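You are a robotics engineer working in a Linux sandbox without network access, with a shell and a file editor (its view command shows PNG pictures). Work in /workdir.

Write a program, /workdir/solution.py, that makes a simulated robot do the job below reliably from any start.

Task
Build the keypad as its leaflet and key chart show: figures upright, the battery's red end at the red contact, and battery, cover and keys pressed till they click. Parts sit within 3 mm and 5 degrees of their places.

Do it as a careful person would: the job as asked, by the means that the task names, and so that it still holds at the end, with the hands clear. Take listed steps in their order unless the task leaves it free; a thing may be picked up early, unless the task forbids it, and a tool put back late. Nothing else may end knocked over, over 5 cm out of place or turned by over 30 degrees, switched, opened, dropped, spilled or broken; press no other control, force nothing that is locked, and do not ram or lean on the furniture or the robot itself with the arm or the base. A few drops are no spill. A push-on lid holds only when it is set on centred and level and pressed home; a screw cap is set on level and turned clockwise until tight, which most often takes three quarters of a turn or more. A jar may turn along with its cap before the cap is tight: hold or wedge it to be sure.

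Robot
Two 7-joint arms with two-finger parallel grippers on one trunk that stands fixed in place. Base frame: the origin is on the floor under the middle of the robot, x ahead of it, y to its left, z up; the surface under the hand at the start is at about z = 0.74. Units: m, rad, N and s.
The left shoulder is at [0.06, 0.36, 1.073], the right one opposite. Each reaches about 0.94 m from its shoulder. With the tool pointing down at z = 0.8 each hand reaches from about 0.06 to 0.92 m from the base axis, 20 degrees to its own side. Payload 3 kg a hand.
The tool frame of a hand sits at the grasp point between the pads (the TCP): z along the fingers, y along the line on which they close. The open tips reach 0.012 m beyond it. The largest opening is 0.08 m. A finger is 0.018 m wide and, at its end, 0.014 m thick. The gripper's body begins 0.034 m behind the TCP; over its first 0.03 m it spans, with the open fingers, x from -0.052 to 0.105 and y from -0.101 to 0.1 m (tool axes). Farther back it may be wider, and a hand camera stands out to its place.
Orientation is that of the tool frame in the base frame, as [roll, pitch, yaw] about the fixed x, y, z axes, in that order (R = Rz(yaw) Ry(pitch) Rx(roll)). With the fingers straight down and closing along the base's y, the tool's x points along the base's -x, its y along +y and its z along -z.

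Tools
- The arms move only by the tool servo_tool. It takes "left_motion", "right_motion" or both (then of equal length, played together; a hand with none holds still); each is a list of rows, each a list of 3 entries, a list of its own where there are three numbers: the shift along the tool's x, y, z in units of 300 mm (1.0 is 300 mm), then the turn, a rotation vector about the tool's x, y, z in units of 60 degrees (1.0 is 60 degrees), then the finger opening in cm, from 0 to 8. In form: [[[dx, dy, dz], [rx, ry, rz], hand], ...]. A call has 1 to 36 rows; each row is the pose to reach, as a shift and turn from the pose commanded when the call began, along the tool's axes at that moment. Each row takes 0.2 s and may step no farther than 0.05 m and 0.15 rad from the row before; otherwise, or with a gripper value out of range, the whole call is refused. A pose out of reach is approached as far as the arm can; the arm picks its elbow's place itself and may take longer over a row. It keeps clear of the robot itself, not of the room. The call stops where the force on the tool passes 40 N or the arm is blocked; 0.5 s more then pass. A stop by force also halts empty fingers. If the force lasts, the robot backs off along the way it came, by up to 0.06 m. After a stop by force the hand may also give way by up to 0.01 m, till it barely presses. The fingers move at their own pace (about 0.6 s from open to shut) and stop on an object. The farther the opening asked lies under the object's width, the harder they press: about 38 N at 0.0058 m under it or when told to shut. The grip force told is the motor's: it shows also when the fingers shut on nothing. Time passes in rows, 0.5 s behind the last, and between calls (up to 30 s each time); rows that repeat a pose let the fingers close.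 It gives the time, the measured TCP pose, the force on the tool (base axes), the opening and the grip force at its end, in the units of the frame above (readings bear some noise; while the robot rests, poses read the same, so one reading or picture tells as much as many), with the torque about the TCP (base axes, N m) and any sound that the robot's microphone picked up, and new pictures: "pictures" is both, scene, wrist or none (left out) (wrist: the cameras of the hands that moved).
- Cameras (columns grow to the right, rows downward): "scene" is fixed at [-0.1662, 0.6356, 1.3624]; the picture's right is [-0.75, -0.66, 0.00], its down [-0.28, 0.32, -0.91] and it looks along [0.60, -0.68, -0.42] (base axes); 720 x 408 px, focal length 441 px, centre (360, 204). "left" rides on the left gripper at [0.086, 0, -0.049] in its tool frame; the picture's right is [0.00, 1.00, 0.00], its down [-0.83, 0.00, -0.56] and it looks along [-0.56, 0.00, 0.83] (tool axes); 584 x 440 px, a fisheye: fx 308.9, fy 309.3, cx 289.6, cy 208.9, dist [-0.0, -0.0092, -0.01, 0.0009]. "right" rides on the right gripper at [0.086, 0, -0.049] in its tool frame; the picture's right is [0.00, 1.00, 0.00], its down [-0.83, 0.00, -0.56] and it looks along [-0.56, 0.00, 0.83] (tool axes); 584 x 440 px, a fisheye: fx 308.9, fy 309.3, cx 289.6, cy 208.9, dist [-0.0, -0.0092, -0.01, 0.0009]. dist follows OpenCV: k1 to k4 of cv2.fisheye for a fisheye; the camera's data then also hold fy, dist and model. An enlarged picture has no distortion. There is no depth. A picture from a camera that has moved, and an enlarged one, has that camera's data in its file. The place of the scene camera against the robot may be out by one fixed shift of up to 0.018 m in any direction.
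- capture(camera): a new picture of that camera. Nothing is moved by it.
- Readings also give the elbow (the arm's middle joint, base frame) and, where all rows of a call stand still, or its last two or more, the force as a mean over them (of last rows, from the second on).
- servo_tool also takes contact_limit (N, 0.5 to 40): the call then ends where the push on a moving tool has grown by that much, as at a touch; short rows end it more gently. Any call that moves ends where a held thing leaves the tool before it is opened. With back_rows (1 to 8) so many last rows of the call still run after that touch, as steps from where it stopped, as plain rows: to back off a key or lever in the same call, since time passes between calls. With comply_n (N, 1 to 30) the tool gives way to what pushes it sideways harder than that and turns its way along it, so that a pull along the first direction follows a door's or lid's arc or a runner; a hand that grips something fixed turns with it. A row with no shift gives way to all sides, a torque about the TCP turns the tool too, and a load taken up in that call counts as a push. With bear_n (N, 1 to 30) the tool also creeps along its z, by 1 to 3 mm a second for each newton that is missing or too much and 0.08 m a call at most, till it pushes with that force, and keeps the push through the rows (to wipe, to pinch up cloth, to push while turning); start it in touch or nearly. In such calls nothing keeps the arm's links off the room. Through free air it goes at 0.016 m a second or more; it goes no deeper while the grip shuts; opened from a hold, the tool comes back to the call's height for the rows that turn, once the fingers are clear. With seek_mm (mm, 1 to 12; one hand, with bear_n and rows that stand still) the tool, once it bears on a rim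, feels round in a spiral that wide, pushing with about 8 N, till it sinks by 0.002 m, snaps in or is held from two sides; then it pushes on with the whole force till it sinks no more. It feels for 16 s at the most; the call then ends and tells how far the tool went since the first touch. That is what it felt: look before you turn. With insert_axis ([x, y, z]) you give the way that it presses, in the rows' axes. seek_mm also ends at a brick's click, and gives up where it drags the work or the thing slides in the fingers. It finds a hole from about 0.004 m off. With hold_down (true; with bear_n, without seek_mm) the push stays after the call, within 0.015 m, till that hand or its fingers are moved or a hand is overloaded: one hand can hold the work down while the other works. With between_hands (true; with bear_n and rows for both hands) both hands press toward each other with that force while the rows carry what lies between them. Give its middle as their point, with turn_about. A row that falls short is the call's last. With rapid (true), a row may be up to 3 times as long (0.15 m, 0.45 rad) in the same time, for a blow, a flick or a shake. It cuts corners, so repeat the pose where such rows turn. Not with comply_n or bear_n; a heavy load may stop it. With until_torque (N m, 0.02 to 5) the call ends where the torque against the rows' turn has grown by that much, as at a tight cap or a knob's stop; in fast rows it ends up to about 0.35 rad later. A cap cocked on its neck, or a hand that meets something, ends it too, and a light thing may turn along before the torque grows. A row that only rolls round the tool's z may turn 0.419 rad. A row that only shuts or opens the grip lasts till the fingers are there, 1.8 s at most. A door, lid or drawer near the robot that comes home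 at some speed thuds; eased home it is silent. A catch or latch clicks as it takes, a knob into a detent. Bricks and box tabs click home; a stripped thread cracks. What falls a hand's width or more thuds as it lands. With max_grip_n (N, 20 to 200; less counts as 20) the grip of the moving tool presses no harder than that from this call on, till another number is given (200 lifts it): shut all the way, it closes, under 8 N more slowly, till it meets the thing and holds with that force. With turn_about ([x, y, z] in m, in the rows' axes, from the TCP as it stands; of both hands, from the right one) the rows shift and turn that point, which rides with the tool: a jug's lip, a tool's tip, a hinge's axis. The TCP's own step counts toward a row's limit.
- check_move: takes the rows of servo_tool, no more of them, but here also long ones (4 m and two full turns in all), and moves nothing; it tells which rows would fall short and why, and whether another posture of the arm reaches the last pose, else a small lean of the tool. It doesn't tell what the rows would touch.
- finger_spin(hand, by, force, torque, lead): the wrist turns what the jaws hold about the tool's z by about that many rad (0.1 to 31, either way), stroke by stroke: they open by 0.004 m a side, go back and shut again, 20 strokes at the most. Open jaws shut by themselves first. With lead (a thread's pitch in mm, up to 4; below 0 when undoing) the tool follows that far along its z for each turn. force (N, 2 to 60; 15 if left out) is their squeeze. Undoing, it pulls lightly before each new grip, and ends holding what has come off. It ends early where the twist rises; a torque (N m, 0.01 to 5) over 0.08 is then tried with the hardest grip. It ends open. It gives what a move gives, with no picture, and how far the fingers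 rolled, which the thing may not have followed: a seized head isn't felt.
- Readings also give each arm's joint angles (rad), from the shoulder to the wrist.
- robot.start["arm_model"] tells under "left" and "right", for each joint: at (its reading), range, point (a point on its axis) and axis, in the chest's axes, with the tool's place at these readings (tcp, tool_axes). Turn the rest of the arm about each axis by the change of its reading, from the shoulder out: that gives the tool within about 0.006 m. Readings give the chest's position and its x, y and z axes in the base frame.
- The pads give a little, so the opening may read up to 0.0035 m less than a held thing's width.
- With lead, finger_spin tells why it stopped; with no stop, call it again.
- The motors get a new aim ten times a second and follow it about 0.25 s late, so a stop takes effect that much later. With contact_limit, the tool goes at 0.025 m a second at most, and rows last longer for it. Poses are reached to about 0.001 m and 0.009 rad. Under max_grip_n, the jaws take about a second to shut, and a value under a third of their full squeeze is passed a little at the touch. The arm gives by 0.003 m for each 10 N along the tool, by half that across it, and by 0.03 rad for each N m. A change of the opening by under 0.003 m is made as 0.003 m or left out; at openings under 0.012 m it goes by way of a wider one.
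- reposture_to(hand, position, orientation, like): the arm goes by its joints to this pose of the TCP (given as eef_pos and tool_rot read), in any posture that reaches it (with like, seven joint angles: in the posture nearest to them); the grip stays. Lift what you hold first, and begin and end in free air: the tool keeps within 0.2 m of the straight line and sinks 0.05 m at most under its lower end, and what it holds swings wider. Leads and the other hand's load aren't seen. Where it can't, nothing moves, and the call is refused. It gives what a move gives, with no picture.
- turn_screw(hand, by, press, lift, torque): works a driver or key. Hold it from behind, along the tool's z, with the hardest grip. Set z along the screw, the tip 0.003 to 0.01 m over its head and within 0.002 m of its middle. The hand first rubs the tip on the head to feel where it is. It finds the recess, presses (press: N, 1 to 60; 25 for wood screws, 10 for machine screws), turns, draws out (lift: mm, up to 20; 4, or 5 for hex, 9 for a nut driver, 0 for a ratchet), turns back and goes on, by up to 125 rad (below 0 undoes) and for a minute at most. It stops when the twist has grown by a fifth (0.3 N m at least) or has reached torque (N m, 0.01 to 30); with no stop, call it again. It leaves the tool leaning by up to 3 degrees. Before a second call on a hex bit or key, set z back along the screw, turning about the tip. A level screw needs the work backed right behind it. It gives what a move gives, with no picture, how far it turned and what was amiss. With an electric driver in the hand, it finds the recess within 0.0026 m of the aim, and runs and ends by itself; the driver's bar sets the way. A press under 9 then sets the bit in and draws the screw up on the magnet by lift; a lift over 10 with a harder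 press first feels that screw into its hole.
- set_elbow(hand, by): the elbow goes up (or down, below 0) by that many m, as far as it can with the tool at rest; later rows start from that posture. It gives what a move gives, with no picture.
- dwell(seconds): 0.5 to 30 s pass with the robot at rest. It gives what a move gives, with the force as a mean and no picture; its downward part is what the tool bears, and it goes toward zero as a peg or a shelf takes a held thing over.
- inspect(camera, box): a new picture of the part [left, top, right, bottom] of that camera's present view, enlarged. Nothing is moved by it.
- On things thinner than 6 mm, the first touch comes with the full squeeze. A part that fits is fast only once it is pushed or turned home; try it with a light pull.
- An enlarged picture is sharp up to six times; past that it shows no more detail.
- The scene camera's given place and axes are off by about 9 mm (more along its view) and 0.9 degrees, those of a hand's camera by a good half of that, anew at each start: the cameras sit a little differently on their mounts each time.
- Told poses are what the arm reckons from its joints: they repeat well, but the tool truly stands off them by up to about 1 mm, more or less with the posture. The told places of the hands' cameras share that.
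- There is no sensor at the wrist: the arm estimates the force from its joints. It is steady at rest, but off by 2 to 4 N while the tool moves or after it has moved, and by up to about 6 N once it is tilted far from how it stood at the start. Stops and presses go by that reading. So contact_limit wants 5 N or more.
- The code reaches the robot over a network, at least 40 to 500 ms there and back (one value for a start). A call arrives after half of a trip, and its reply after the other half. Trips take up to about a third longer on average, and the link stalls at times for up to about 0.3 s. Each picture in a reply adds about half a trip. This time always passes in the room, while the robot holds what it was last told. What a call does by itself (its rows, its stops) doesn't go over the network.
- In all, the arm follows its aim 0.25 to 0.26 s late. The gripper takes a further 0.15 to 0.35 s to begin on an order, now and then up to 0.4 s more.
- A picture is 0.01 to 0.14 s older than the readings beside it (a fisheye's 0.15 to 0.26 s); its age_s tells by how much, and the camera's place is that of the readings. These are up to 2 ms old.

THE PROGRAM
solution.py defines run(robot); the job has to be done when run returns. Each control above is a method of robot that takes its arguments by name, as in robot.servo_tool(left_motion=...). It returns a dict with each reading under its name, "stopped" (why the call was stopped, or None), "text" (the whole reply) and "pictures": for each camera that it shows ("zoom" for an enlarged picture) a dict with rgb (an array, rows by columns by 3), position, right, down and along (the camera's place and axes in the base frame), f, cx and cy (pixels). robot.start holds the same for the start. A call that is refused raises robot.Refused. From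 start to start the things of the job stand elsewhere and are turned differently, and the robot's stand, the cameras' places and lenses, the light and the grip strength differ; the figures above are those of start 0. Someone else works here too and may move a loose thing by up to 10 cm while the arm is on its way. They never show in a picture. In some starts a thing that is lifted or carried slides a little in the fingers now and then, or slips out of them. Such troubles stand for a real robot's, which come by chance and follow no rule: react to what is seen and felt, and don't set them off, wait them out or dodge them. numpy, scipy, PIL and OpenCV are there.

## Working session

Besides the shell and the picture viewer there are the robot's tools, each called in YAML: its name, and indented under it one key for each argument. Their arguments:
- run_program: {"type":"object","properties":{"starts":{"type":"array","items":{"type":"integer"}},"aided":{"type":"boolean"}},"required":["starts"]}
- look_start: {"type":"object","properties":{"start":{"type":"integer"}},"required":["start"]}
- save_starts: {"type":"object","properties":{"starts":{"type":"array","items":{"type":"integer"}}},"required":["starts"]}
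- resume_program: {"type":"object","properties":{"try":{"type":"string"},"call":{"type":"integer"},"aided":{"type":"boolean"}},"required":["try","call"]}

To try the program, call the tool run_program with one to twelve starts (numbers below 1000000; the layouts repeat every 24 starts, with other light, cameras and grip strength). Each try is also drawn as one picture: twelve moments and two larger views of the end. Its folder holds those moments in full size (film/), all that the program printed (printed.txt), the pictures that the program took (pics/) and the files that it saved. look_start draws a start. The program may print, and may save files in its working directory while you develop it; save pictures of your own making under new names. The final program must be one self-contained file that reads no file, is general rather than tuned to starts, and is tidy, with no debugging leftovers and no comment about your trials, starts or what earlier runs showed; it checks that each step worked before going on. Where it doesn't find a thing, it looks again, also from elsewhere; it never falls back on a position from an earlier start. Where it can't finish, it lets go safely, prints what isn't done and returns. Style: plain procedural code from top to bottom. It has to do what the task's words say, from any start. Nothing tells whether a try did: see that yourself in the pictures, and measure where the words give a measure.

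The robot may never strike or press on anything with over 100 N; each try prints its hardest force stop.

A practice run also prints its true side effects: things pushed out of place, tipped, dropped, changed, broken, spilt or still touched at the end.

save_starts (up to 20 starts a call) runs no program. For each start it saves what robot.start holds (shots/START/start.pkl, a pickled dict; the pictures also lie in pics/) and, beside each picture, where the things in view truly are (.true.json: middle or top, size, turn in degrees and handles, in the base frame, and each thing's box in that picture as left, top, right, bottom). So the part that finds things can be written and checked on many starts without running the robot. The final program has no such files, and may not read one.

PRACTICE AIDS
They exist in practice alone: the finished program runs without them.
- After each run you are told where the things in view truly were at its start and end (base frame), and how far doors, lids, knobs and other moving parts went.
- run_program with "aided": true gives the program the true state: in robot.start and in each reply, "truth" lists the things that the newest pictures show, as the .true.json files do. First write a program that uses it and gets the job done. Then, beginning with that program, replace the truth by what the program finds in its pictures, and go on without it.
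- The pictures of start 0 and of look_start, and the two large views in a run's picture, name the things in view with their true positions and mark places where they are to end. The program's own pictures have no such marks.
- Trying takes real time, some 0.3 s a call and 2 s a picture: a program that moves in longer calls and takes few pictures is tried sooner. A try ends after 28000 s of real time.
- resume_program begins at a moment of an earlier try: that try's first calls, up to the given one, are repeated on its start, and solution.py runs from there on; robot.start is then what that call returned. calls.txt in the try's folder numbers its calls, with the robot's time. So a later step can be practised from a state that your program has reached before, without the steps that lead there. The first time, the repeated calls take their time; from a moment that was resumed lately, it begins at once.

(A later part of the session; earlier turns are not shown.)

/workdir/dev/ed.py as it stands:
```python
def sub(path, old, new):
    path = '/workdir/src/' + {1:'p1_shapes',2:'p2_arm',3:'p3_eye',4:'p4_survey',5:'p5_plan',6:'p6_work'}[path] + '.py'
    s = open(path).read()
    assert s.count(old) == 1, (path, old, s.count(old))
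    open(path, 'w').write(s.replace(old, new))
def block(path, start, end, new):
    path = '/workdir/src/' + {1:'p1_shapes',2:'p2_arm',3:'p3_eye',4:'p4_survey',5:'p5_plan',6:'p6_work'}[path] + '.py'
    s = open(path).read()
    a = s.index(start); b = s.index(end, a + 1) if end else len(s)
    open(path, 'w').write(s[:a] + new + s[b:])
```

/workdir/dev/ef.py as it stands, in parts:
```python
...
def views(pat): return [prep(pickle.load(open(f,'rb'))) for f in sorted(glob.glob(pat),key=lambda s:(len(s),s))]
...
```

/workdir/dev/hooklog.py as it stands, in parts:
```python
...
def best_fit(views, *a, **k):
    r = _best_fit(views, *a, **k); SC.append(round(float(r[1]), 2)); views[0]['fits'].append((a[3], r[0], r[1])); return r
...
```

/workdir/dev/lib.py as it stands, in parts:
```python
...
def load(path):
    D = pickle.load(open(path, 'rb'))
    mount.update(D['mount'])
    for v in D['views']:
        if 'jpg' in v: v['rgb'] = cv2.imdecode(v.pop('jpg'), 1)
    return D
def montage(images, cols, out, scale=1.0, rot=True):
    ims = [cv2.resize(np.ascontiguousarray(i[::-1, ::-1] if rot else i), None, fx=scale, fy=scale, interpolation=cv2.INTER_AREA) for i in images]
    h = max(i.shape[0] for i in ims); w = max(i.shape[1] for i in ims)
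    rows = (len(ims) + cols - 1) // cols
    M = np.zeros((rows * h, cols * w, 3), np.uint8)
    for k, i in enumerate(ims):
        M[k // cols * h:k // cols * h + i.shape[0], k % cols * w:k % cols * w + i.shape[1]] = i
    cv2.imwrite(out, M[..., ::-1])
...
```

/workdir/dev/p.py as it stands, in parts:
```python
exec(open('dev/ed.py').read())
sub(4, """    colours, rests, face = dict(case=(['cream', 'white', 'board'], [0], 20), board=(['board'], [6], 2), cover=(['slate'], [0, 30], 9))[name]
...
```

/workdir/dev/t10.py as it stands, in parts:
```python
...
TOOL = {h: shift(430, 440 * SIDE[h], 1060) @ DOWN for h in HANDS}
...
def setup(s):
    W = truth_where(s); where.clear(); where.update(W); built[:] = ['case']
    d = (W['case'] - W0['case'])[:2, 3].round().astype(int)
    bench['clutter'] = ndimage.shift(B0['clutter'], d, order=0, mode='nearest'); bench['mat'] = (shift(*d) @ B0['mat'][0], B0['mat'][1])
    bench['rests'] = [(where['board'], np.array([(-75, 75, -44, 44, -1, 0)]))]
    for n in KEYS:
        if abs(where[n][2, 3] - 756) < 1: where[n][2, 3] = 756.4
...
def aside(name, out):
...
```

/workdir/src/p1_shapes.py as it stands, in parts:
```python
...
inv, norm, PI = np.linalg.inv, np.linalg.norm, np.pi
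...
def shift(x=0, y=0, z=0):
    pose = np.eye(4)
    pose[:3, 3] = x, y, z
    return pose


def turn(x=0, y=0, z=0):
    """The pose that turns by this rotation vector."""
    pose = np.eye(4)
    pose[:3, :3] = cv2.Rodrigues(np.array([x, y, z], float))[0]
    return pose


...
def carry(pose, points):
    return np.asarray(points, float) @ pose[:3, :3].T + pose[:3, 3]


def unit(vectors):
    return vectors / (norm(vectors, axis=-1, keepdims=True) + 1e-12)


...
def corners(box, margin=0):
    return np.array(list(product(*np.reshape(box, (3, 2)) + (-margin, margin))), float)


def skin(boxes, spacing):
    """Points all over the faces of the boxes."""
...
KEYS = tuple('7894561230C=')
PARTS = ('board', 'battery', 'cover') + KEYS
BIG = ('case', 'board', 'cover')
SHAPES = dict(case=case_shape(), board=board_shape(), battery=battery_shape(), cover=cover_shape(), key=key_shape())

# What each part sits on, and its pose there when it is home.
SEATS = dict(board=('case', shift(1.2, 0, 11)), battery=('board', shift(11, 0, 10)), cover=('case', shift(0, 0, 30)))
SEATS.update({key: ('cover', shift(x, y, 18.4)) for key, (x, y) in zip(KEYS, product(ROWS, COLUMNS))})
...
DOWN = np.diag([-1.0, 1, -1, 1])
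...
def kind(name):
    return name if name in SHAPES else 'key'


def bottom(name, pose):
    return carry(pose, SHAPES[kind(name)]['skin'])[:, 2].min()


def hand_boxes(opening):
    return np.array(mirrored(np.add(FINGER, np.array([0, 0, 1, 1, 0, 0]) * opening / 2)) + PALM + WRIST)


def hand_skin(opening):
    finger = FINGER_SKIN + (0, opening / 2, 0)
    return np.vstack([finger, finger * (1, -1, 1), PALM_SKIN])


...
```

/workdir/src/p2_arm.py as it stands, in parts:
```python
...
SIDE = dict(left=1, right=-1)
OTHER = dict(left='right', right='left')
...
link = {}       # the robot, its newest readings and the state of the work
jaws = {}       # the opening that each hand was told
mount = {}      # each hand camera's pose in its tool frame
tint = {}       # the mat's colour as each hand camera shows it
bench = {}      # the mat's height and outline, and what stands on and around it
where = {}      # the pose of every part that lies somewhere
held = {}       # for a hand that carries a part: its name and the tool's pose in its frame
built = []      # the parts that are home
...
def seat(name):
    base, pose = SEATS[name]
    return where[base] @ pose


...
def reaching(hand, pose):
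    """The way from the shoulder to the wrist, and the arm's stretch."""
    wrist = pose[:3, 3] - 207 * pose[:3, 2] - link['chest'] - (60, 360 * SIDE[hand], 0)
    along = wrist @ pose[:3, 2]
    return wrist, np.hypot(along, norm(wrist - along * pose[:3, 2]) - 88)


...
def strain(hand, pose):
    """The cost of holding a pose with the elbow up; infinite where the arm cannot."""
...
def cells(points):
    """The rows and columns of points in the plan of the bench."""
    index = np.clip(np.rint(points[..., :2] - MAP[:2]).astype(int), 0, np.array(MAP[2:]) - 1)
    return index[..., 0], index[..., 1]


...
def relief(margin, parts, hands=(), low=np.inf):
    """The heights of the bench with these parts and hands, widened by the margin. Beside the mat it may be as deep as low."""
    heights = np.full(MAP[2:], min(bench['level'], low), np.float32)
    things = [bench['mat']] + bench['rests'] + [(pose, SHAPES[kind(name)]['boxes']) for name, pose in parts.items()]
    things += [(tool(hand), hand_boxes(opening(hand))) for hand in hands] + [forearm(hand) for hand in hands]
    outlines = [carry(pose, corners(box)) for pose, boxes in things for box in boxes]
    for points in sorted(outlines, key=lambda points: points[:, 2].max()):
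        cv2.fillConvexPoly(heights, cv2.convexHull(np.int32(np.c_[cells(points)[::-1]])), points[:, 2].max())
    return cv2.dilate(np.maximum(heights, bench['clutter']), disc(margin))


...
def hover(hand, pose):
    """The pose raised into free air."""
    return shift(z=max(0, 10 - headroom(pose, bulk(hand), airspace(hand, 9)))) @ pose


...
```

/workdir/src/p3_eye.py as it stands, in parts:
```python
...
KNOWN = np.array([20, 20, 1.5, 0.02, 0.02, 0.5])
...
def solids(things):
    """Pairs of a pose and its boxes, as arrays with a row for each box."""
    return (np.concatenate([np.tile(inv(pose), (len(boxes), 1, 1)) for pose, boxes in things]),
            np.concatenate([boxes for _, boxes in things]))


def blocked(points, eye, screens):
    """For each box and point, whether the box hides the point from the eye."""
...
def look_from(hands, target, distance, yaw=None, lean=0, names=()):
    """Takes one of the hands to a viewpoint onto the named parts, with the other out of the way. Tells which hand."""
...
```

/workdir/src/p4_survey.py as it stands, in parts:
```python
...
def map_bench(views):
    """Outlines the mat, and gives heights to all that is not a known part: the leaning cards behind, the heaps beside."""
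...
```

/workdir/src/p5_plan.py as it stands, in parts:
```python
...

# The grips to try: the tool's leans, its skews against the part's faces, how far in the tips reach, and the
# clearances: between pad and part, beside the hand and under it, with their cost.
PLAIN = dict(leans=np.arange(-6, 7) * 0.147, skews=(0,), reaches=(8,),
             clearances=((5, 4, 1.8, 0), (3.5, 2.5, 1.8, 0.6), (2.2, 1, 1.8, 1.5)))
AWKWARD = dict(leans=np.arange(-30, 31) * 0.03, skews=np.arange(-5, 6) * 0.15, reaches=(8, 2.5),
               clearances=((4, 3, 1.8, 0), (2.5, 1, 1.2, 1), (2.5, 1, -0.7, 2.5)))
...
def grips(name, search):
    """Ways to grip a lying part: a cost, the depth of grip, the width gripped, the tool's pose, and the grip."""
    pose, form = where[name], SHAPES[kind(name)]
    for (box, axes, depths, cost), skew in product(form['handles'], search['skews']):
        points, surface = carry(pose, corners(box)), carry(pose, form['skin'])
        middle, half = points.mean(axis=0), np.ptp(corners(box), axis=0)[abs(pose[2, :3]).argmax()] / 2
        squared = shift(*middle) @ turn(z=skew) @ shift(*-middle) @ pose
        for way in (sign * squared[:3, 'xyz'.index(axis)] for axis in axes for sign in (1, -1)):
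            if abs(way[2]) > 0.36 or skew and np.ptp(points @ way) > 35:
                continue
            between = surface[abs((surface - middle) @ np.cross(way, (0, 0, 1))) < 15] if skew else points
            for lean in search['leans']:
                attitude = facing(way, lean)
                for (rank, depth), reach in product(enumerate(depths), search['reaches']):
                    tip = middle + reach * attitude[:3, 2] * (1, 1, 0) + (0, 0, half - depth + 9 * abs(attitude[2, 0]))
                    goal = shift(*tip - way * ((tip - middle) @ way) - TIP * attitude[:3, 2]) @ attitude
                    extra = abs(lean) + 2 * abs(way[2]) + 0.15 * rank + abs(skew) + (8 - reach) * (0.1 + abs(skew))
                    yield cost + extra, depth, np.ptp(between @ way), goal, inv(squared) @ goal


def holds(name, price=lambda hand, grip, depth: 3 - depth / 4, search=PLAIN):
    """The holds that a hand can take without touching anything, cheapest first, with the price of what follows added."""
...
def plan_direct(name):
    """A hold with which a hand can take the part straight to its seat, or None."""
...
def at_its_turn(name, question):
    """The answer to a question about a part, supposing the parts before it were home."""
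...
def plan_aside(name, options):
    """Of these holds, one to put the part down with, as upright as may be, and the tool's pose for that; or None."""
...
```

View /workdir/dev/m.png

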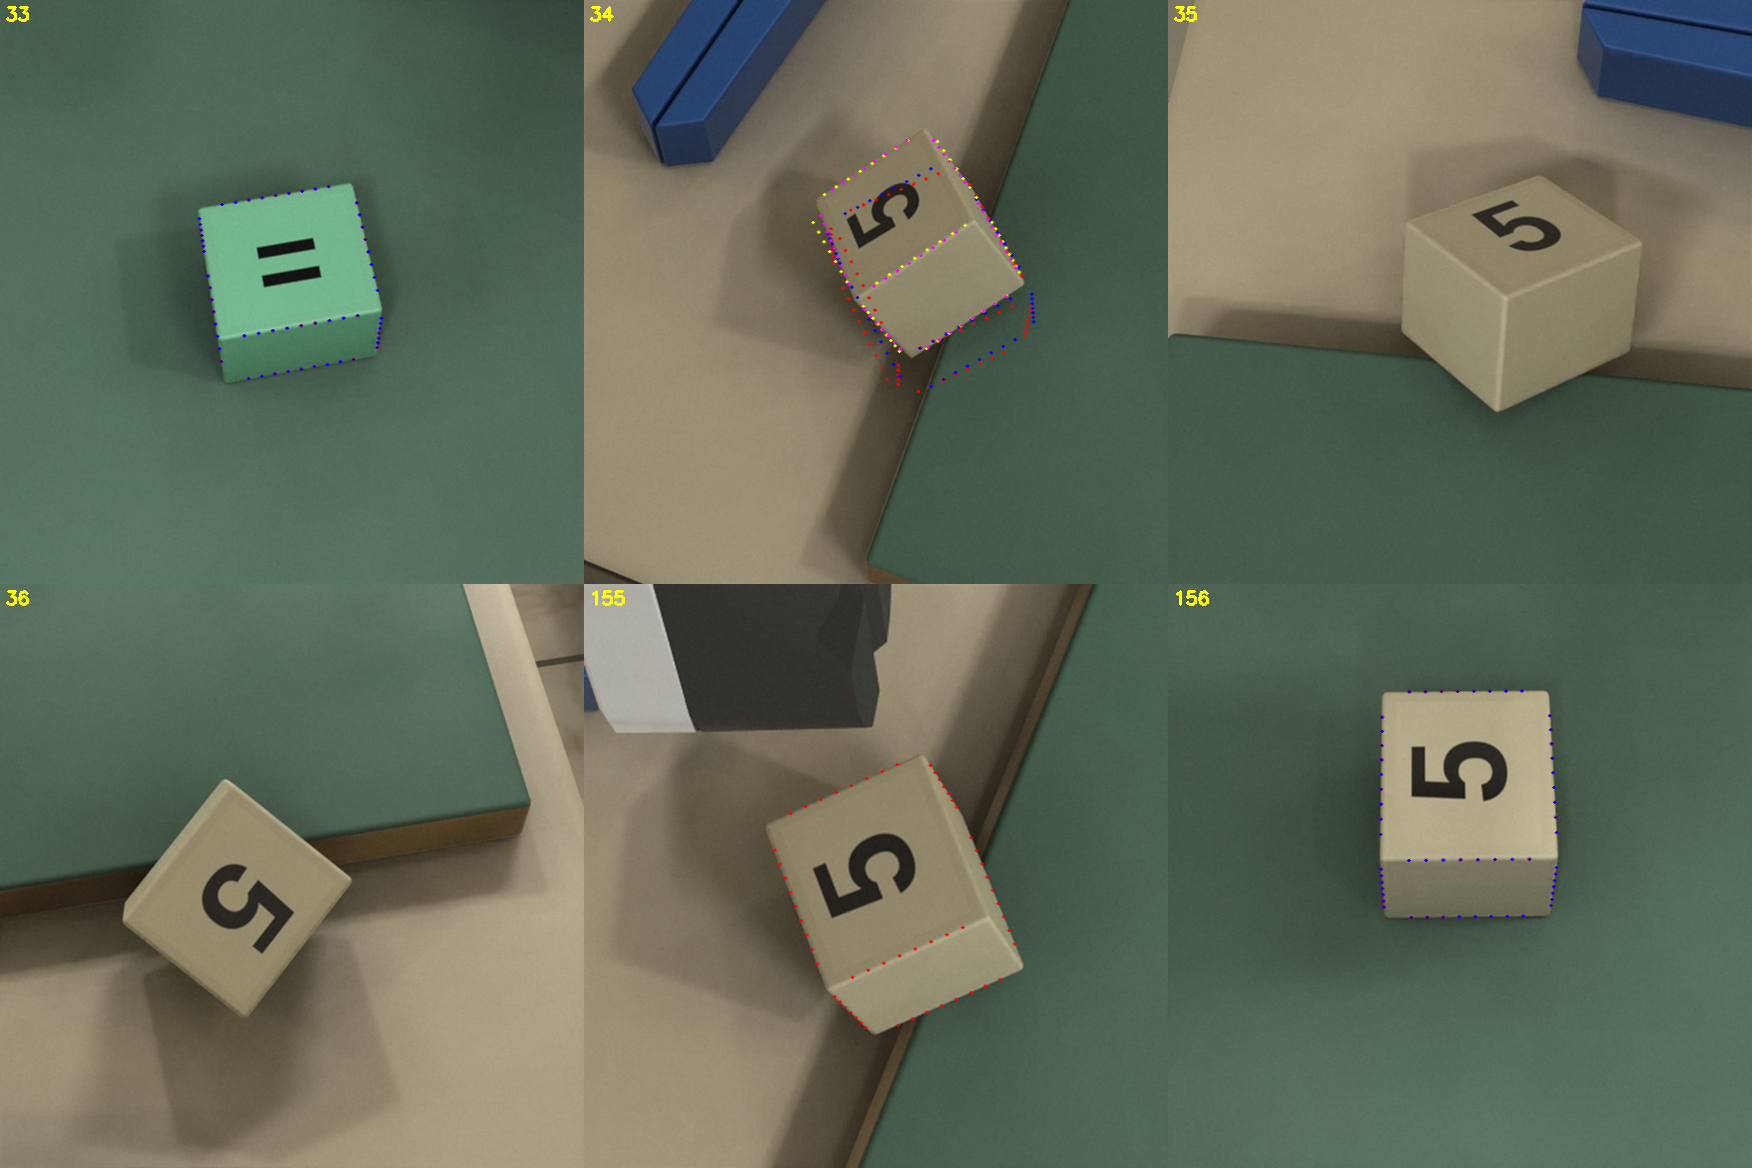

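```bash
cd /workdir; cat > dev/t22.py <<'EOF'
exec(open('/workdir/dev/lib.py').read())
np.set_printoptions(precision=1, suppress=True, linewidth=200)
D = load('/workdir/runs/026_start15/views.pkl'); tint.update(D['tint']); V = D['views']
lying = lambda: where
tool = lambda hand: shift(430, 440 * SIDE[hand], 1060) @ DOWN
link.update(chest=np.array([0, 0, 1073.]), troubles=0)
ims = []
for first, last in ((0, 43), (44, 72), (73, 99), (130, 155)):
    where.clear(); where.update(V[last]['where']); built[:] = V[last]['built']; bench.update(D['bench'])
    if '5' not in where: where['5'] = V[last - 2]['fits'][-1][1]; where['5'] = V[43]['where']['5']
    saved = dict(where)
    if first == 0: where.update(V[36]['where'])
    map_bench(V[first:first + 8]); where.update(saved)
    pose, box = bench['mat']; print(first, carry(pose, corners(box[0]))[::2, :2].ravel(), where['5'][:3, 3], bench['level'])
    for search in (PLAIN, AWKWARD):
        t0 = time.time(); H = list(islice(holds('5', search=search), 150)); P = plan_aside('5', H)
        print('  ', len(H), [round(h['cost'], 1) for h in H[:3]], P and round(P[0]['cost'], 1), round(time.time() - t0))
    R = relief(0, where, low=740)[200:400, 1130:1330]
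    ims.append(cv2.applyColorMap(np.uint8(np.clip((R - 738) * 5, 0, 255)), cv2.COLORMAP_JET))
montage(ims, 4, '/workdir/dev/m.png', 2)
EOF
python3 dev/t22.py
```

```text
0 [ 540. -164.  540.  474. 1004. -164. 1004.  474.] [578.9 481.6 752.7] 748.3330644216094
   0 [] None 0
   0 [] None 0
44 [ 540. -166.  540.  474.  976. -166.  976.  474.] [578.9 481.6 752.7] 748.3330644216094
   0 [] None 0
   0 [] None 0
73 [1010. -164.  540. -164. 1010.  474.  540.  474.] [578.9 481.6 752.7] 748.3330644216094
   0 [] None 0
   0 [] None 0
130 [ 540. -166.  540.  474.  974. -166.  974.  474.] [579.  481.5 752.3] 748.3330644216094
   0 [] None 0
   2 [np.float64(10.0), np.float64(10.0)] 10.0 9
```

View /workdir/dev/m.png

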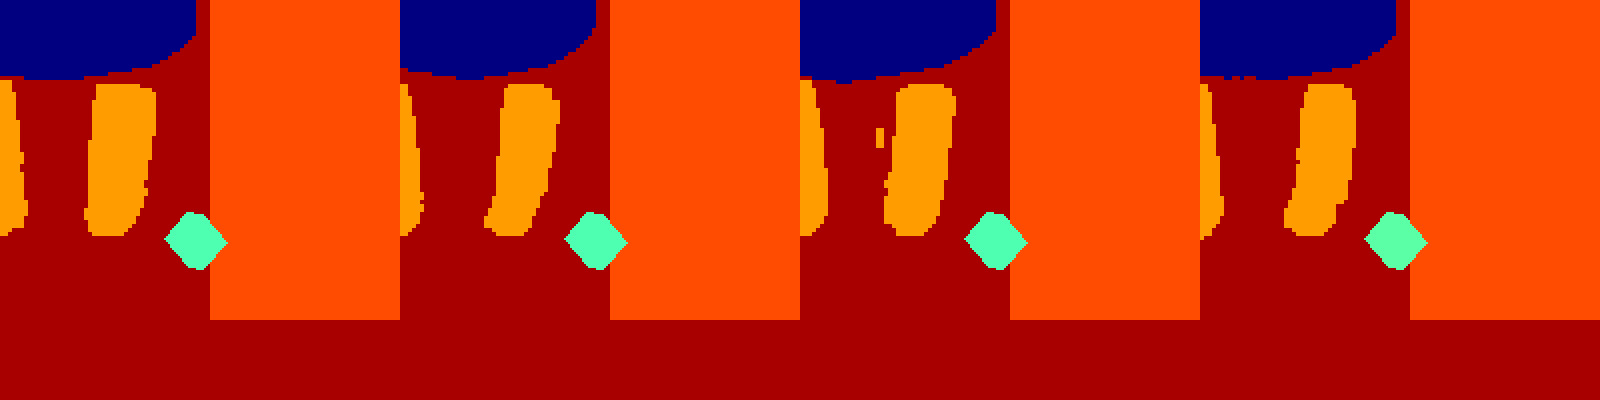

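```bash
cd /workdir; cat > dev/t23.py <<'EOF'
exec(open('/workdir/dev/t22.py').read().split("ims = []")[0])
first, last = 44, 72
where.clear(); where.update(V[43]['where']); built[:] = V[last]['built']; bench.update(D['bench']); map_bench(V[first:first + 8])
print(where['5'][:3, :3].round(2) * 100)
R = relief(1, where, low=bottom('5', where['5'])); print('bottom', bottom('5', where['5']))
rows = []
for cost, depth, width, pose, grip in grips('5', AWKWARD):
    s = strain('left', pose)
    if s < np.inf:
        pts = hand_skin(width + 5); P = carry(pose, pts); room = P[:, 2] - R[cells(P)]; k = room.argmin()
        rows.append((room[k], cost, s, depth, width, pts[k], P[k], R[cells(P)][k], pose[:3, 1], pose[:3, 2]))
rows.sort(key=lambda r: -r[0]); print(len(rows))
for r in rows[:12] + rows[20:400:25]: print(*[np.round(x, 2) for x in r])
EOF
python3 dev/t23.py
```

```text
[[-69. -73.   2.]
 [ 63. -58.  52.]
 [-36.  37.  85.]]
bottom 739.4434753611373
0
```

```bash
cd /workdir; cat > /tmp/e.py <<'EOF'
exec(open('dev/ed.py').read())
sub(5, "if abs(way[2]) > 0.36 or skew", "if abs(way[2]) > search['slope'] or skew")
sub(5, """# The grips to try: the tool's leans, its skews against the part's faces, how far in the tips reach, and the
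# clearances: between pad and part, beside the hand and under it, with their cost.
PLAIN = dict(leans=np.arange(-6, 7) * 0.147, skews=(0,), reaches=(8,),""", """# The grips to try: the steepest line to close along, the tool's leans, its skews against the part's faces, how far in
# the tips reach, and the clearances: between pad and part, beside the hand and under it, with their cost.
PLAIN = dict(slope=0.42, leans=np.arange(-6, 7) * 0.147, skews=(0,), reaches=(8,),""")
sub(5, "AWKWARD = dict(leans", "AWKWARD = dict(slope=0.6, leans")
EOF
python3 /tmp/e.py; python3 dev/t22.py; cat > dev/t24.py <<'EOF'
exec(open('/workdir/dev/lib.py').read())
np.set_printoptions(precision=1, suppress=True, linewidth=200)
lying = lambda: where
for run in sorted(glob.glob('/workdir/runs/02[1-6]*')):
    if not glob.glob(run + '/views.pkl'): continue
    D = load(run + '/views.pkl')
    for v in D['views']:
        f = [f for f in v.get('fits', []) if f[0][0] == 'case']
        if f and len(v['fits']) == len(f):
            where.clear(); where.update(v['where']); P = f[-1][1]
            if P[0, 0] < 0: P = P @ turn(z=PI)
            print(run[-11:], v['n'], v['built'][-1], [round(best_fit([v], SHAPES['case'], [P @ turn(z=a)], KNOWN, ['case'], reach=7)[1], 2) for a in (0, PI)])
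EOF
python3 dev/t24.py
```

```text
0 [ 540. -164.  540.  474. 1004. -164. 1004.  474.] [578.9 481.6 752.7] 748.3330644216094
   0 [] None 0
   0 [] None 16
44 [ 540. -166.  540.  474.  976. -166.  976.  474.] [578.9 481.6 752.7] 748.3330644216094
   0 [] None 0
   0 [] None 15
73 [1010. -164.  540. -164. 1010.  474.  540.  474.] [578.9 481.6 752.7] 748.3330644216094
   0 [] None 0
   0 [] None 15
130 [ 540. -166.  540.  474.  974. -166.  974.  474.] [579.  481.5 752.3] 748.3330644216094
   0 [] None 0
   2 [np.float64(10.0), np.float64(10.0)] 10.0 15Traceback (most recent call last):
  File "/workdir/dev/t24.py", line 10, in <module>
    where.clear(); where.update(v['where']); P = f[-1][1]
                                ~^^^^^^^^^
KeyError: 'where'
```

```bash
cd /workdir; python3 dev/t23.py; sed -i 's/02\[1-6\]/02[4-6]/' dev/t24.py; python3 dev/t24.py
```

```text
Shell command timed out.
Tool interaction exceeded 880.0 seconds.
```

```bash

```

```text
(no output)
```

```bash
cd /workdir; ps aux --sort=-%mem | head -5 | cut -c1-200; free -m; timeout 200 python3 dev/t23.py
```

```text
USER       PID %CPU %MEM    VSZ   RSS TTY      STAT START   TIME COMMAND
root         1  0.3  0.3  67480 13452 ?        S<Ll 10:30   1:05 /process_api --firecracker-init --addr 0.0.0.0:2024 --max-ws-buffer-size 32768 --block-local-connections --log-vsock-port 5002 --contro
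agent    11501  0.0  0.1   5392  4304 ?        Ss   15:37   0:00 bash /dev/fd/3
agent    11514  0.0  0.1   7112  4244 ?        R    15:37   0:00 ps aux --sort=-%mem
               total        used        free      shared  buff/cache   available
Mem:            3984         266        3804          13          75        3717
Swap:              0           0           0bash: 11518 Killed                     timeout 200 python3 dev/t23.py
```

```bash
cd /workdir; sed -i 's/pts\[k\], P\[k\], R\[cells(P)\]\[k\]/pts[k].copy(), P[k].copy(), R[cells(P[k])]/' dev/t23.py; (ulimit -v 3000000; timeout 200 python3 dev/t23.py;  timeout 300 python3 dev/t24.py)
```

```text
[[-69. -73.   2.]
 [ 63. -58.  52.]
 [-36.  37.  85.]]
bottom 739.4434753611373
22380
-1.1 6.23 0.0 3.5 27.68 [  0.  -16.3  12.4] [580.8 468.9 764.9] 766.03 [-0.2  0.9 -0.4] [-0.3 -0.4 -0.8]
-1.29 4.95 0.0 4.5 26.07 [  0.  -15.5  12.4] [582.1 470.  764.7] 766.03 [-0.3  0.9 -0.4] [-0.4 -0.5 -0.8]
-1.3 6.2 0.0 3.5 27.68 [  0.  -16.3  12.4] [580.9 468.9 764.7] 766.03 [-0.2  0.9 -0.4] [-0.3 -0.4 -0.8]
-1.38 5.55 3.13 3.5 26.44 [-3.  15.7 12.4] [590.5 477.7 764.6] 766.03 [ 0.9 -0.3  0.4] [ 0.5  0.6 -0.7]
-1.47 6.41 2.43 3.5 28.34 [-3.  16.7 12.4] [591.9 478.8 764.6] 766.03 [ 0.9 -0.1  0.4] [ 0.4  0.5 -0.8]
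-1.48 4.92 0.0 4.5 26.07 [  0.  -15.5  12.4] [582.2 469.9 764.5] 766.03 [-0.3  0.9 -0.4] [-0.4 -0.5 -0.8]
-1.49 5.52 2.98 3.5 26.44 [-3.  15.7 12.4] [590.5 477.6 764.5] 766.03 [ 0.9 -0.3  0.4] [ 0.5  0.6 -0.7]
-1.5 6.17 0.0 3.5 27.68 [  0.  -16.3  12.4] [581.  468.8 764.5] 766.03 [-0.2  0.9 -0.4] [-0.3 -0.4 -0.9]
-1.59 6.38 2.68 3.5 28.34 [  3.  -16.7  12.4] [592.  478.7 764.4] 766.03 [-0.9  0.1 -0.4] [ 0.4  0.5 -0.8]
-1.59 6.38 2.32 3.5 28.34 [-3.  16.7 12.4] [592.  478.7 764.4] 766.03 [ 0.9 -0.1  0.4] [ 0.4  0.5 -0.8]
-1.59 5.49 2.83 3.5 26.44 [-3.  15.7 12.4] [590.5 477.4 764.4] 766.03 [ 0.9 -0.3  0.4] [ 0.5  0.5 -0.7]
-1.67 4.89 0.0 4.5 26.07 [  0.  -15.5  12.4] [582.2 469.9 764.4] 766.03 [-0.3  0.9 -0.4] [-0.4 -0.5 -0.8]
-1.81 7.46 2.57 3.5 28.91 [-3.  31.4 12.4] [587.6 513.6 750.5] 752.33 [ 0.1  0.9 -0.4] [ 0.6 -0.4 -0.7]
-2.07 6.26 2.08 3.5 28.34 [  3.  -16.7  12.4] [592.1 478.3 764. ] 766.03 [-0.9  0.1 -0.4] [ 0.4  0.4 -0.8]
-2.25 5.1 3.14 4.5 26.44 [-3.  15.7 12.4] [590.8 477.6 763.8] 766.03 [ 0.9 -0.3  0.4] [ 0.5  0.6 -0.7]
-2.4 4.82 0.4 4.5 27.08 [ 6.  30.4  5.7] [586.1 513.3 749.9] 752.33 [ 0.4  0.8 -0.4] [ 0.2 -0.5 -0.8]
-2.52 4.4 0.0 3.5 23.88 [ -3.  -14.4  12.4] [585.7 472.5 763.5] 766.03 [-0.5  0.8 -0.4] [-0.3 -0.5 -0.8]
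-2.61 5.21 0.18 3.5 27.08 [  3.  -16.   12.4] [571.7 470.7 763.4] 766.03 [ 0.4  0.8 -0.4] [ 0.2 -0.5 -0.9]
-2.69 6.36 1.4 3.5 28.31 [-3.  31.1 12.4] [592.1 511.3 749.6] 752.33 [ 0.3  0.9 -0.4] [ 0.4 -0.5 -0.8]
-2.74 7.47 0.13 3.5 29.69 [ -6.  -17.3  12.4] [593.4 484.6 763.3] 766.03 [-0.9 -0.  -0.4] [ 0.3 -0.7 -0.7]
-2.79 5.19 1.36 3.5 26.44 [  3.  -15.7  12.4] [590.6 476.2 763.2] 766.03 [-0.9  0.3 -0.4] [ 0.4  0.3 -0.9]
-2.84 5.45 1.18 3.5 27.08 [ 17.  97. -34.] [587.9 591.8 749.5] 752.33 [ 0.4  0.8 -0.4] [ 0.4 -0.5 -0.8]
-2.91 2.65 0.0 3.5 28.68 [-17. 103. -34.] [605.  593.4 749.4] 752.33 [-0.1  0.9 -0.4] [-0.5 -0.3 -0.8]
-2.95 7.65 2.28 3.5 29.69 [ -9.  -31.7   9. ] [547.8 475.  745.4] 748.33 [0.9 0.  0.4] [ 0.2  0.8 -0.6]
-3.0 2.66 0.24 3.5 30.11 [  9. -32.   9.] [609.9 474.2 745.3] 748.33 [-0.9  0.1  0.4] [-0.3  0.6 -0.8]
-3.05 2.2 0.0 5.5 28.34 [ -9.  -16.7   5.7] [593.4 484.5 763. ] 766.03 [-0.9  0.1 -0.4] [ 0.1 -0.8 -0.6]
-3.08 5.6 1.05 4.5 28.34 [ 0.  16.7 12.4] [592.8 480.4 762.9] 766.03 [ 0.9 -0.1  0.4] [ 0.4  0.2 -0.9]
-3.13 2.72 0.0 3.5 30.11 [-9. 32.  9.] [609.9 474.7 745.2] 748.33 [ 0.9 -0.1 -0.4] [-0.2  0.6 -0.8]Traceback (most recent call last):
  File "/workdir/dev/t24.py", line 10, in <module>
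    where.clear(); where.update(v['where']); P = f[-1][1]
                                ~^^^^^^^^^
KeyError: 'where'
```

```bash
cd /workdir; cat > /tmp/e.py <<'EOF'
exec(open('dev/ed.py').read())
sub(2, """    things = [bench['mat']] + bench['rests'] + [(pose, SHAPES[kind(name)]['boxes']) for name, pose in parts.items()]
""", """    things = [bench['mat'], *bench['rests'], *[(pose, SHAPES[name]['boxes']) for name, pose in parts.items() if name in SHAPES]]
""")
sub(2, """points[:, 2].max())
    return cv2.dilate""", """points[:, 2].max())
    for points in [carry(pose, KEY_SURFACE) for name, pose in parts.items() if name not in SHAPES]:
        np.maximum.at(heights, cells(points), np.float32(points[:, 2]))
    return cv2.dilate""")
sub(1, """
# What each part sits on""", """KEY_SURFACE = skin(SHAPES['key']['boxes'], 0.7)

# What each part sits on""")
EOF
python3 /tmp/e.py; sed -i "s/    for v in D\['views'\]:/    for v in [v for v in D['views'] if 'where' in v]:/" dev/t24.py; (ulimit -v 3000000; timeout 250 python3 dev/t22.py;  timeout 250 python3 dev/t24.py)
```

```text
0 [ 540. -164.  540.  474. 1004. -164. 1004.  474.] [578.9 481.6 752.7] 748.3330644216094
   0 [] None 0
   150 [np.float64(3.3), np.float64(3.3), np.float64(3.3)] 3.3 7
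44 [ 540. -166.  540.  474.  976. -166.  976.  474.] [578.9 481.6 752.7] 748.3330644216094
   0 [] None 0
   150 [np.float64(3.3), np.float64(3.3), np.float64(3.3)] 3.3 6
73 [1010. -164.  540. -164. 1010.  474.  540.  474.] [578.9 481.6 752.7] 748.3330644216094
   0 [] None 0
   150 [np.float64(3.3), np.float64(3.3), np.float64(3.3)] 3.3 6
130 [ 540. -166.  540.  474.  974. -166.  974.  474.] [579.  481.5 752.3] 748.3330644216094
   0 [] None 0
   150 [np.float64(3.3), np.float64(3.3), np.float64(3.3)] 3.3 6Traceback (most recent call last):
  File "/workdir/dev/t24.py", line 8, in <module>
    f = [f for f in v.get('fits', []) if f[0][0] == 'case']
                                         ~~~~^^^
IndexError: list index out of range
```

```bash
cd /workdir; sed -i "s/if f\[0\]\[0\] == 'case'/if f[0][:1] == ['case']/" dev/t24.py; (ulimit -v 3000000; timeout 250 python3 dev/t24.py); grep -n "" runs/026_start1/calls.txt | sed -n '155,161p' | cut -c1-200; ls runs/026_start1 runs/026_start1/film
```

```text
024_start17 18 case [np.float64(0.63), np.float64(0.59)]
024_start17 51 case [np.float64(0.9), np.float64(0.76)]
/024_start2 18 case [np.float64(0.92), np.float64(0.79)]
024_start20 18 case [np.float64(0.92), np.float64(0.77)]
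/025_start2 19 case [np.float64(0.92), np.float64(0.76)]
/025_start2 67 battery [np.float64(0.21), np.float64(0.22)]
/025_start2 77 battery [np.float64(0.22), np.float64(0.23)]
/025_start2 87 battery [np.float64(0.19), np.float64(0.25)]
025_start20 19 case [np.float64(0.89), np.float64(0.77)]
/025_start4 19 case [np.float64(0.92), np.float64(0.79)]
/026_start1 19 case [np.float64(0.9), np.float64(0.76)]
/026_start1 57 battery [np.float64(0.95), np.float64(0.95)]
/026_start1 69 case [np.float64(0.2), np.float64(0.19)]
/026_start1 79 case [np.float64(0.19), np.float64(0.19)]
/026_start1 89 case [np.float64(0.19), np.float64(0.18)]
026_start15 19 case [np.float64(0.89), np.float64(0.76)]
026_start15 53 battery [np.float64(0.78), np.float64(0.76)]
026_start15 82 battery [np.float64(0.77), np.float64(0.77)]
026_start15 109 battery [np.float64(0.79), np.float64(0.78)]
026_start15 139 battery [np.float64(0.77), np.float64(0.75)]
/026_start2 19 case [np.float64(0.91), np.float64(0.77)]
155:155 329.3 s servo_tool
156:156 330.6 s servo_tool
157:157 332.5 s servo_tool
158:158 336.5 s servo_tool
159:159 338.3 s dwell
160:160 341.2 s servo_tool
161:161 344.4 s servo_tool
runs/026_start1:
calls.txt
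film
film.png
log.txt
pics
printed.txt
solution.py
views.pkl

runs/026_start1/film:
00_0s.png
01_34s.png
02_72s.png
03_95s.png
04_129s.png
05_161s.png
06_208s.png
07_265s.png
08_341s.png
09_404s.png
10_500s.png
11_605s.png
```

View /workdir/runs/026_start1/film/08_341s.png

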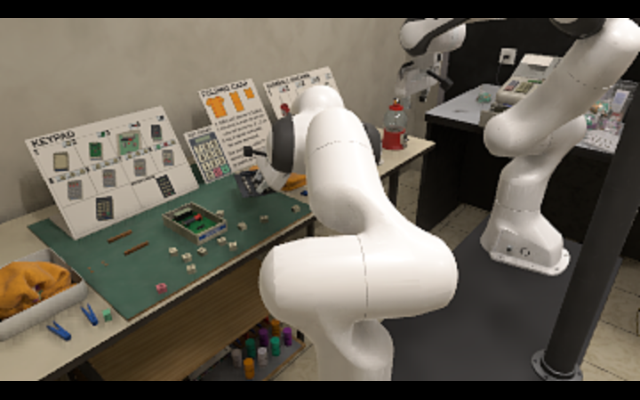

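```bash
cd /workdir; cat dev/t10.py; ls shots | tr '\n' ' '
```

```text
# offline planning over all layouts with a borrowed clutter map
exec(open('/workdir/dev/lib.py').read())
np.set_printoptions(precision=2, suppress=True, linewidth=200)
D = load('/workdir/runs/016_start21/views.pkl'); W0 = truth_where(21); views = D['views'][:8]
link.update(chest=np.array([0, 0, 1073.1]), troubles=0)
TOOL = {h: shift(430, 440 * SIDE[h], 1060) @ DOWN for h in HANDS}
tool = lambda h: TOOL[h]; opening = lambda h: 80
bench.update(level=749, rests=[]); where.update(W0)
for hand in HANDS: learn_camera(hand, [v for v in views if v['hand'] == hand])
mount.update(D['mount']); map_bench(views); B0 = dict(bench)
def setup(s):
    W = truth_where(s); where.clear(); where.update(W); built[:] = ['case']
    d = (W['case'] - W0['case'])[:2, 3].round().astype(int)
    bench['clutter'] = ndimage.shift(B0['clutter'], d, order=0, mode='nearest'); bench['mat'] = (shift(*d) @ B0['mat'][0], B0['mat'][1])
    bench['rests'] = [(where['board'], np.array([(-75, 75, -44, 44, -1, 0)]))]
    for n in KEYS:
        if abs(where[n][2, 3] - 756) < 1: where[n][2, 3] = 756.4
def desc(hold, name):
    P = where[name] @ hold['approach']
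    return f"{name}:{hold['hand'][0]}{hold['cost']:.1f}"
def aside(name, out):
    t0 = time.time()
    for search in (PLAIN, AWKWARD)[:1 + (name not in BIG)]:
        options = list(islice(holds(name, search=search), 150))
        plan = plan_aside(name, options)
        if plan: break
    if not plan: out.append(f'{name}:STUCK({len(options)})'); return False
    P = where[name] @ plan[0]['approach']
    more = f" AWK lean {np.arccos(-P[2,2]):.2f} st {reaching(plan[0]['hand'], P)[1]:.0f} tw {yaw_of(plan[0]['hand'], P)[1]:.1f} depth {where[name][2,3]+7.4-carry(P, hand_skin(20))[:300,2].min():.1f} skew {norm(offset(plan[0]['approach'], plan[0]['grip'])[3:]):.2f}" if search is AWKWARD else ''
    out.append('>' + desc(plan[0], name) + f'({time.time() - t0:.0f}s{more})')
    where[name] = fallen(name, plan[1] @ inv(plan[0]['grip']))[0]
    return True
def play(s):
    out = []
    for name in PARTS:
        if name == 'cover':
            for key in KEYS:
                if not at_its_turn(key, lambda n: next(holds(n), None)): out.append('E'); aside(key, out)
        for k in range(4):
            hold = plan_direct(name)
            if hold:
                if hold['cost'] > 2.5: out.append(desc(hold, name))
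                break
            if not aside(name, out): break
        where[name] = seat(name)
        if name != 'board':
            try: plan_press(name, PRESS_ON[kind(name)][0])
            except Trouble: out.append('NOPRESS')
        built.append(name)
    print(s, ' '.join(out), flush=True)
if __name__ == '__main__':
    for s in map(int, sys.argv[1:]):
        setup(s); play(s)
0 1 10 11 12 13 14 15 16 17 18 19 2 20 21 22 23 3 4 5 6 7 8 9 
```

```bash
cd /workdir; cat > dev/t25.py <<'EOF'
# watcher viewpoints for the big parts over all layouts
exec(open('/workdir/dev/t10.py').read().split("if __name__")[0])
def elbow(hand):
    S = link['chest'] + (60, 360 * SIDE[hand], 0); W = reaching(hand, TOOL[hand])[0]; d = norm(W)
    a = (327 ** 2 - 393 ** 2 + d * d) / (2 * d); side = unit(np.cross((0, 0, 1), W)); up = unit(np.cross(W, side))
    return S + a * unit(W) + np.sqrt(max(327 ** 2 - a * a, 100)) * up
HOME = dict(TOOL); OPEN = dict(left=80, right=80); opening = lambda h: OPEN[h]
def travel(hand, pose, slack=6): TOOL[hand] = pose
def park(hand): TOOL[hand] = HOME[hand]
for s in map(int, sys.argv[1:]):
    setup(s); out = []
    for name in PARTS[:3]:
        if name == 'cover':
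            for key in KEYS:
                if not at_its_turn(key, lambda n: next(holds(n), None)): aside(key, [])
        if name in BIG:
            for k in range(3):
                hold = plan_direct(name)
                if hold or not aside(name, out): break
            hand = hold['hand']; eye = OTHER[hand]; jaws.update(left=80, right=80); jaws[hand] = 0
            held[hand] = name, hold['grip']; del where[name]; OPEN[hand] = hold['width']
            TOOL[hand] = hover(hand, seat(name) @ hold['grip'])
            out.append(f"{name} {hand[0]} c{hold['cost']:.1f} z{TOOL[hand][:3, 2].round(1)} y{TOOL[hand][:3, 1].round(0)}")
            for yaw in (1, 1.9, 0.3):
                try:
                    look_from([eye], seat(name)[:3, 3], 300, yaw * SIDE[hand], names=list(lying()))
                    C = TOOL[eye] @ mount[eye]; ray = seat(name)[:3, 3] - C[:3, 3]
                    F = SHAPES[name]; E = F['edges']; E = E[(E[:, 2] > 17.5) & (E[:, 0] < 40)] if name == 'cover' else E
                    vis = 1 - blocked(carry(lying()[name], E[:, :3]), C[:3, 3], solids([(TOOL[hand], hand_boxes(OPEN[hand]))])).any(axis=0).mean()
                    out.append(f'[{norm(ray):.0f} az{np.degrees(np.arctan2(ray[1], ray[0])):.0f} vis{vis:.1f}]')
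                except Trouble: out.append('[NONE]')
            held.clear(); TOOL.update(HOME); OPEN[hand] = 80
        where[name] = seat(name); built.append(name)
    print(s, *out, flush=True)
EOF
(ulimit -v 3000000; timeout 550 python3 dev/t25.py $(seq 0 11) > /tmp/a.txt 2>&1 &  timeout 550 python3 dev/t25.py $(seq 12 23) > /tmp/b.txt 2>&1; wait); cat /tmp/a.txt /tmp/b.txt
```

```text
0 board l c0.3 z[ 0.3  0.  -1. ] y[0. 1. 0.] [360 az58 vis0.9] [360 az109 vis0.4] [360 az48 vis0.9] cover r c0.2 z[ 0.1  0.  -1. ] y[0. 1. 0.] [360 az-57 vis0.7] [360 az-109 vis0.4] [360 az-47 vis0.7]
1 board l c0.9 z[ 0.4  0.  -0.9] y[0. 1. 0.] [360 az58 vis0.9] [360 az79 vis0.8] [360 az63 vis0.9] cover l c2.8 z[ 0.   0.7 -0.7] y[1. 0. 0.] [NONE] [NONE] [NONE]
2 >board:l0.8(1s) board r c0.0 z[-0.  0. -1.] y[-0. -1. -0.] [300 az-72 vis0.9] [360 az-94 vis0.8] [360 az-47 vis0.9] cover r c0.5 z[ 0.  0. -1.] y[0. 1. 0.] [360 az-87 vis0.3] [360 az-94 vis0.5] [360 az-92 vis0.5]
3 board l c0.3 z[ 0.3  0.  -1. ] y[0. 1. 0.] [360 az58 vis0.9] [360 az109 vis0.4] [360 az48 vis0.9] cover r c0.2 z[ 0.1  0.  -1. ] y[0. 1. 0.] [360 az-57 vis0.7] [360 az-109 vis0.4] [360 az-47 vis0.7]
4 board l c0.4 z[ 0.3  0.  -1. ] y[0. 1. 0.] [360 az58 vis0.9] [360 az109 vis0.4] [360 az48 vis0.9] cover r c0.1 z[ 0.  0. -1.] y[0. 1. 0.] [360 az-57 vis0.7] [360 az-109 vis0.4] [360 az-47 vis0.7]
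5 board l c0.6 z[ 0.4  0.  -0.9] y[0. 1. 0.] [360 az58 vis0.9] [360 az109 vis0.4] [360 az48 vis0.9] cover r c0.8 z[ 0.  0. -1.] y[-0.  1.  0.] [360 az-57 vis0.7] [360 az-109 vis0.4] [360 az-47 vis0.7]
6 board l c0.9 z[ 0.4  0.  -0.9] y[0. 1. 0.] [360 az58 vis0.9] [360 az79 vis0.8] [360 az63 vis0.9] cover l c2.8 z[ 0.  -0.6 -0.8] y[ 1. -0.  0.] [300 az58 vis1.0] [300 az79 vis1.0] [300 az48 vis1.0]
7 board l c0.3 z[ 0.3  0.  -1. ] y[0. 1. 0.] [360 az58 vis0.9] [360 az109 vis0.4] [360 az48 vis0.9] cover r c1.0 z[ 0.  0. -1.] y[-0.  1.  0.] [360 az-87 vis0.3] [360 az-109 vis0.6] [360 az-107 vis0.5]
8 board l c0.3 z[ 0.3  0.  -1. ] y[0. 1. 0.] [360 az58 vis0.9] [360 az94 vis0.5] [360 az48 vis0.9] cover r c1.1 z[ 0.4 -0.  -0.9] y[-0.  1.  0.] [435 az-42 vis0.4] [360 az-109 vis0.5] [435 az-32 vis0.4]
9 board l c0.3 z[ 0.3  0.  -1. ] y[0. 1. 0.] [360 az58 vis0.9] [360 az94 vis0.5] [360 az63 vis0.9] cover l c1.2 z[-0.3 -0.  -1. ] y[ 0. -1.  0.] [360 az58 vis0.9] [360 az94 vis0.8] [300 az63 vis0.9]
10 board l c0.3 z[ 0.3  0.  -1. ] y[0. 1. 0.] [360 az58 vis0.9] [360 az109 vis0.4] [360 az48 vis0.9] cover r c0.2 z[ 0.1  0.  -1. ] y[0. 1. 0.] [360 az-57 vis0.7] [360 az-109 vis0.4] [360 az-47 vis0.7]
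11 board l c0.3 z[ 0.3  0.  -1. ] y[0. 1. 0.] [360 az58 vis0.9] [360 az109 vis0.4] [360 az48 vis0.9] cover r c0.8 z[ 0.1  0.  -1. ] y[-0.  1.  0.] [360 az-57 vis0.7] [360 az-109 vis0.4] [360 az-47 vis0.7]
12 board l c0.4 z[ 0.3  0.  -1. ] y[0. 1. 0.] [360 az58 vis0.9] [360 az109 vis0.4] [360 az48 vis0.9] cover r c0.1 z[ 0.  0. -1.] y[0. 1. 0.] [360 az-57 vis0.7] [360 az-109 vis0.4] [360 az-47 vis0.7]
13 board l c0.3 z[ 0.3  0.  -1. ] y[0. 1. 0.] [360 az58 vis0.9] [360 az94 vis0.5] [360 az63 vis0.9] cover l c2.7 z[ 0.   0.6 -0.8] y[ 1. -0.  0.] [NONE] [NONE] [NONE]
14 board l c0.6 z[ 0.4  0.  -0.9] y[0. 1. 0.] [360 az58 vis0.9] [360 az109 vis0.4] [360 az48 vis0.9] cover r c0.2 z[ 0.1  0.  -1. ] y[0. 1. 0.] [360 az-57 vis0.7] [360 az-109 vis0.4] [360 az-47 vis0.7]
15 board l c0.3 z[ 0.3  0.  -1. ] y[0. 1. 0.] [360 az58 vis0.9] [360 az94 vis0.5] [360 az63 vis0.9] cover r c0.7 z[ 0.4  0.  -0.9] y[0. 1. 0.] [435 az-42 vis0.4] [360 az-109 vis0.5] [435 az-32 vis0.4]
16 board l c0.3 z[ 0.3  0.  -1. ] y[0. 1. 0.] [360 az58 vis0.9] [360 az94 vis0.5] [360 az63 vis0.9] cover r c0.7 z[ 0.4  0.  -0.9] y[0. 1. 0.] [435 az-42 vis0.4] [360 az-109 vis0.5] [435 az-32 vis0.4]
17 board l c0.3 z[ 0.3  0.  -1. ] y[0. 1. 0.] [360 az58 vis0.9] [360 az109 vis0.4] [360 az48 vis0.9] cover r c0.2 z[ 0.1  0.  -1. ] y[0. 1. 0.] [360 az-57 vis0.7] [360 az-109 vis0.4] [360 az-47 vis0.7]
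18 board l c0.3 z[ 0.3  0.  -1. ] y[0. 1. 0.] [360 az58 vis0.9] [360 az109 vis0.4] [360 az48 vis0.9] cover r c1.8 z[-0.  -0.1 -1. ] y[-1.  0.  0.] [435 az-57 vis0.6] [360 az-109 vis0.7] [435 az-32 vis0.4]
19 board l c0.3 z[ 0.3  0.  -1. ] y[0. 1. 0.] [360 az58 vis0.9] [360 az94 vis0.5] [360 az48 vis0.9] cover r c0.4 z[ 0.3  0.  -1. ] y[0. 1. 0.] [435 az-57 vis0.5] [360 az-109 vis0.4] [435 az-32 vis0.5]
20 >board:l0.8(1s) board r c0.2 z[-0. -0. -1.] y[ 0.  1. -0.] [300 az-72 vis0.9] [360 az-94 vis0.8] [360 az-47 vis0.9] cover r c0.1 z[ 0.  0. -1.] y[0. 1. 0.] [360 az-57 vis0.7] [360 az-49 vis0.7] [435 az-47 vis0.7]
21 board l c0.4 z[ 0.3  0.  -1. ] y[0. 1. 0.] [360 az58 vis0.9] [360 az109 vis0.4] [360 az48 vis0.9] cover r c0.1 z[ 0.  0. -1.] y[0. 1. 0.] [360 az-57 vis0.7] [360 az-109 vis0.4] [360 az-47 vis0.7]
22 board l c0.3 z[ 0.3  0.  -1. ] y[0. 1. 0.] [360 az58 vis0.9] [360 az109 vis0.4] [360 az48 vis0.9] cover r c0.2 z[ 0.1  0.  -1. ] y[0. 1. 0.] [360 az-57 vis0.7] [360 az-109 vis0.4] [360 az-47 vis0.7]
23 board l c0.3 z[ 0.3  0.  -1. ] y[0. 1. 0.] [360 az58 vis0.9] [360 az94 vis0.5] [360 az63 vis0.9] cover r c0.7 z[ 0.4  0.  -0.9] y[0. 1. 0.] [435 az-42 vis0.4] [360 az-109 vis0.5] [435 az-32 vis0.4]
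```

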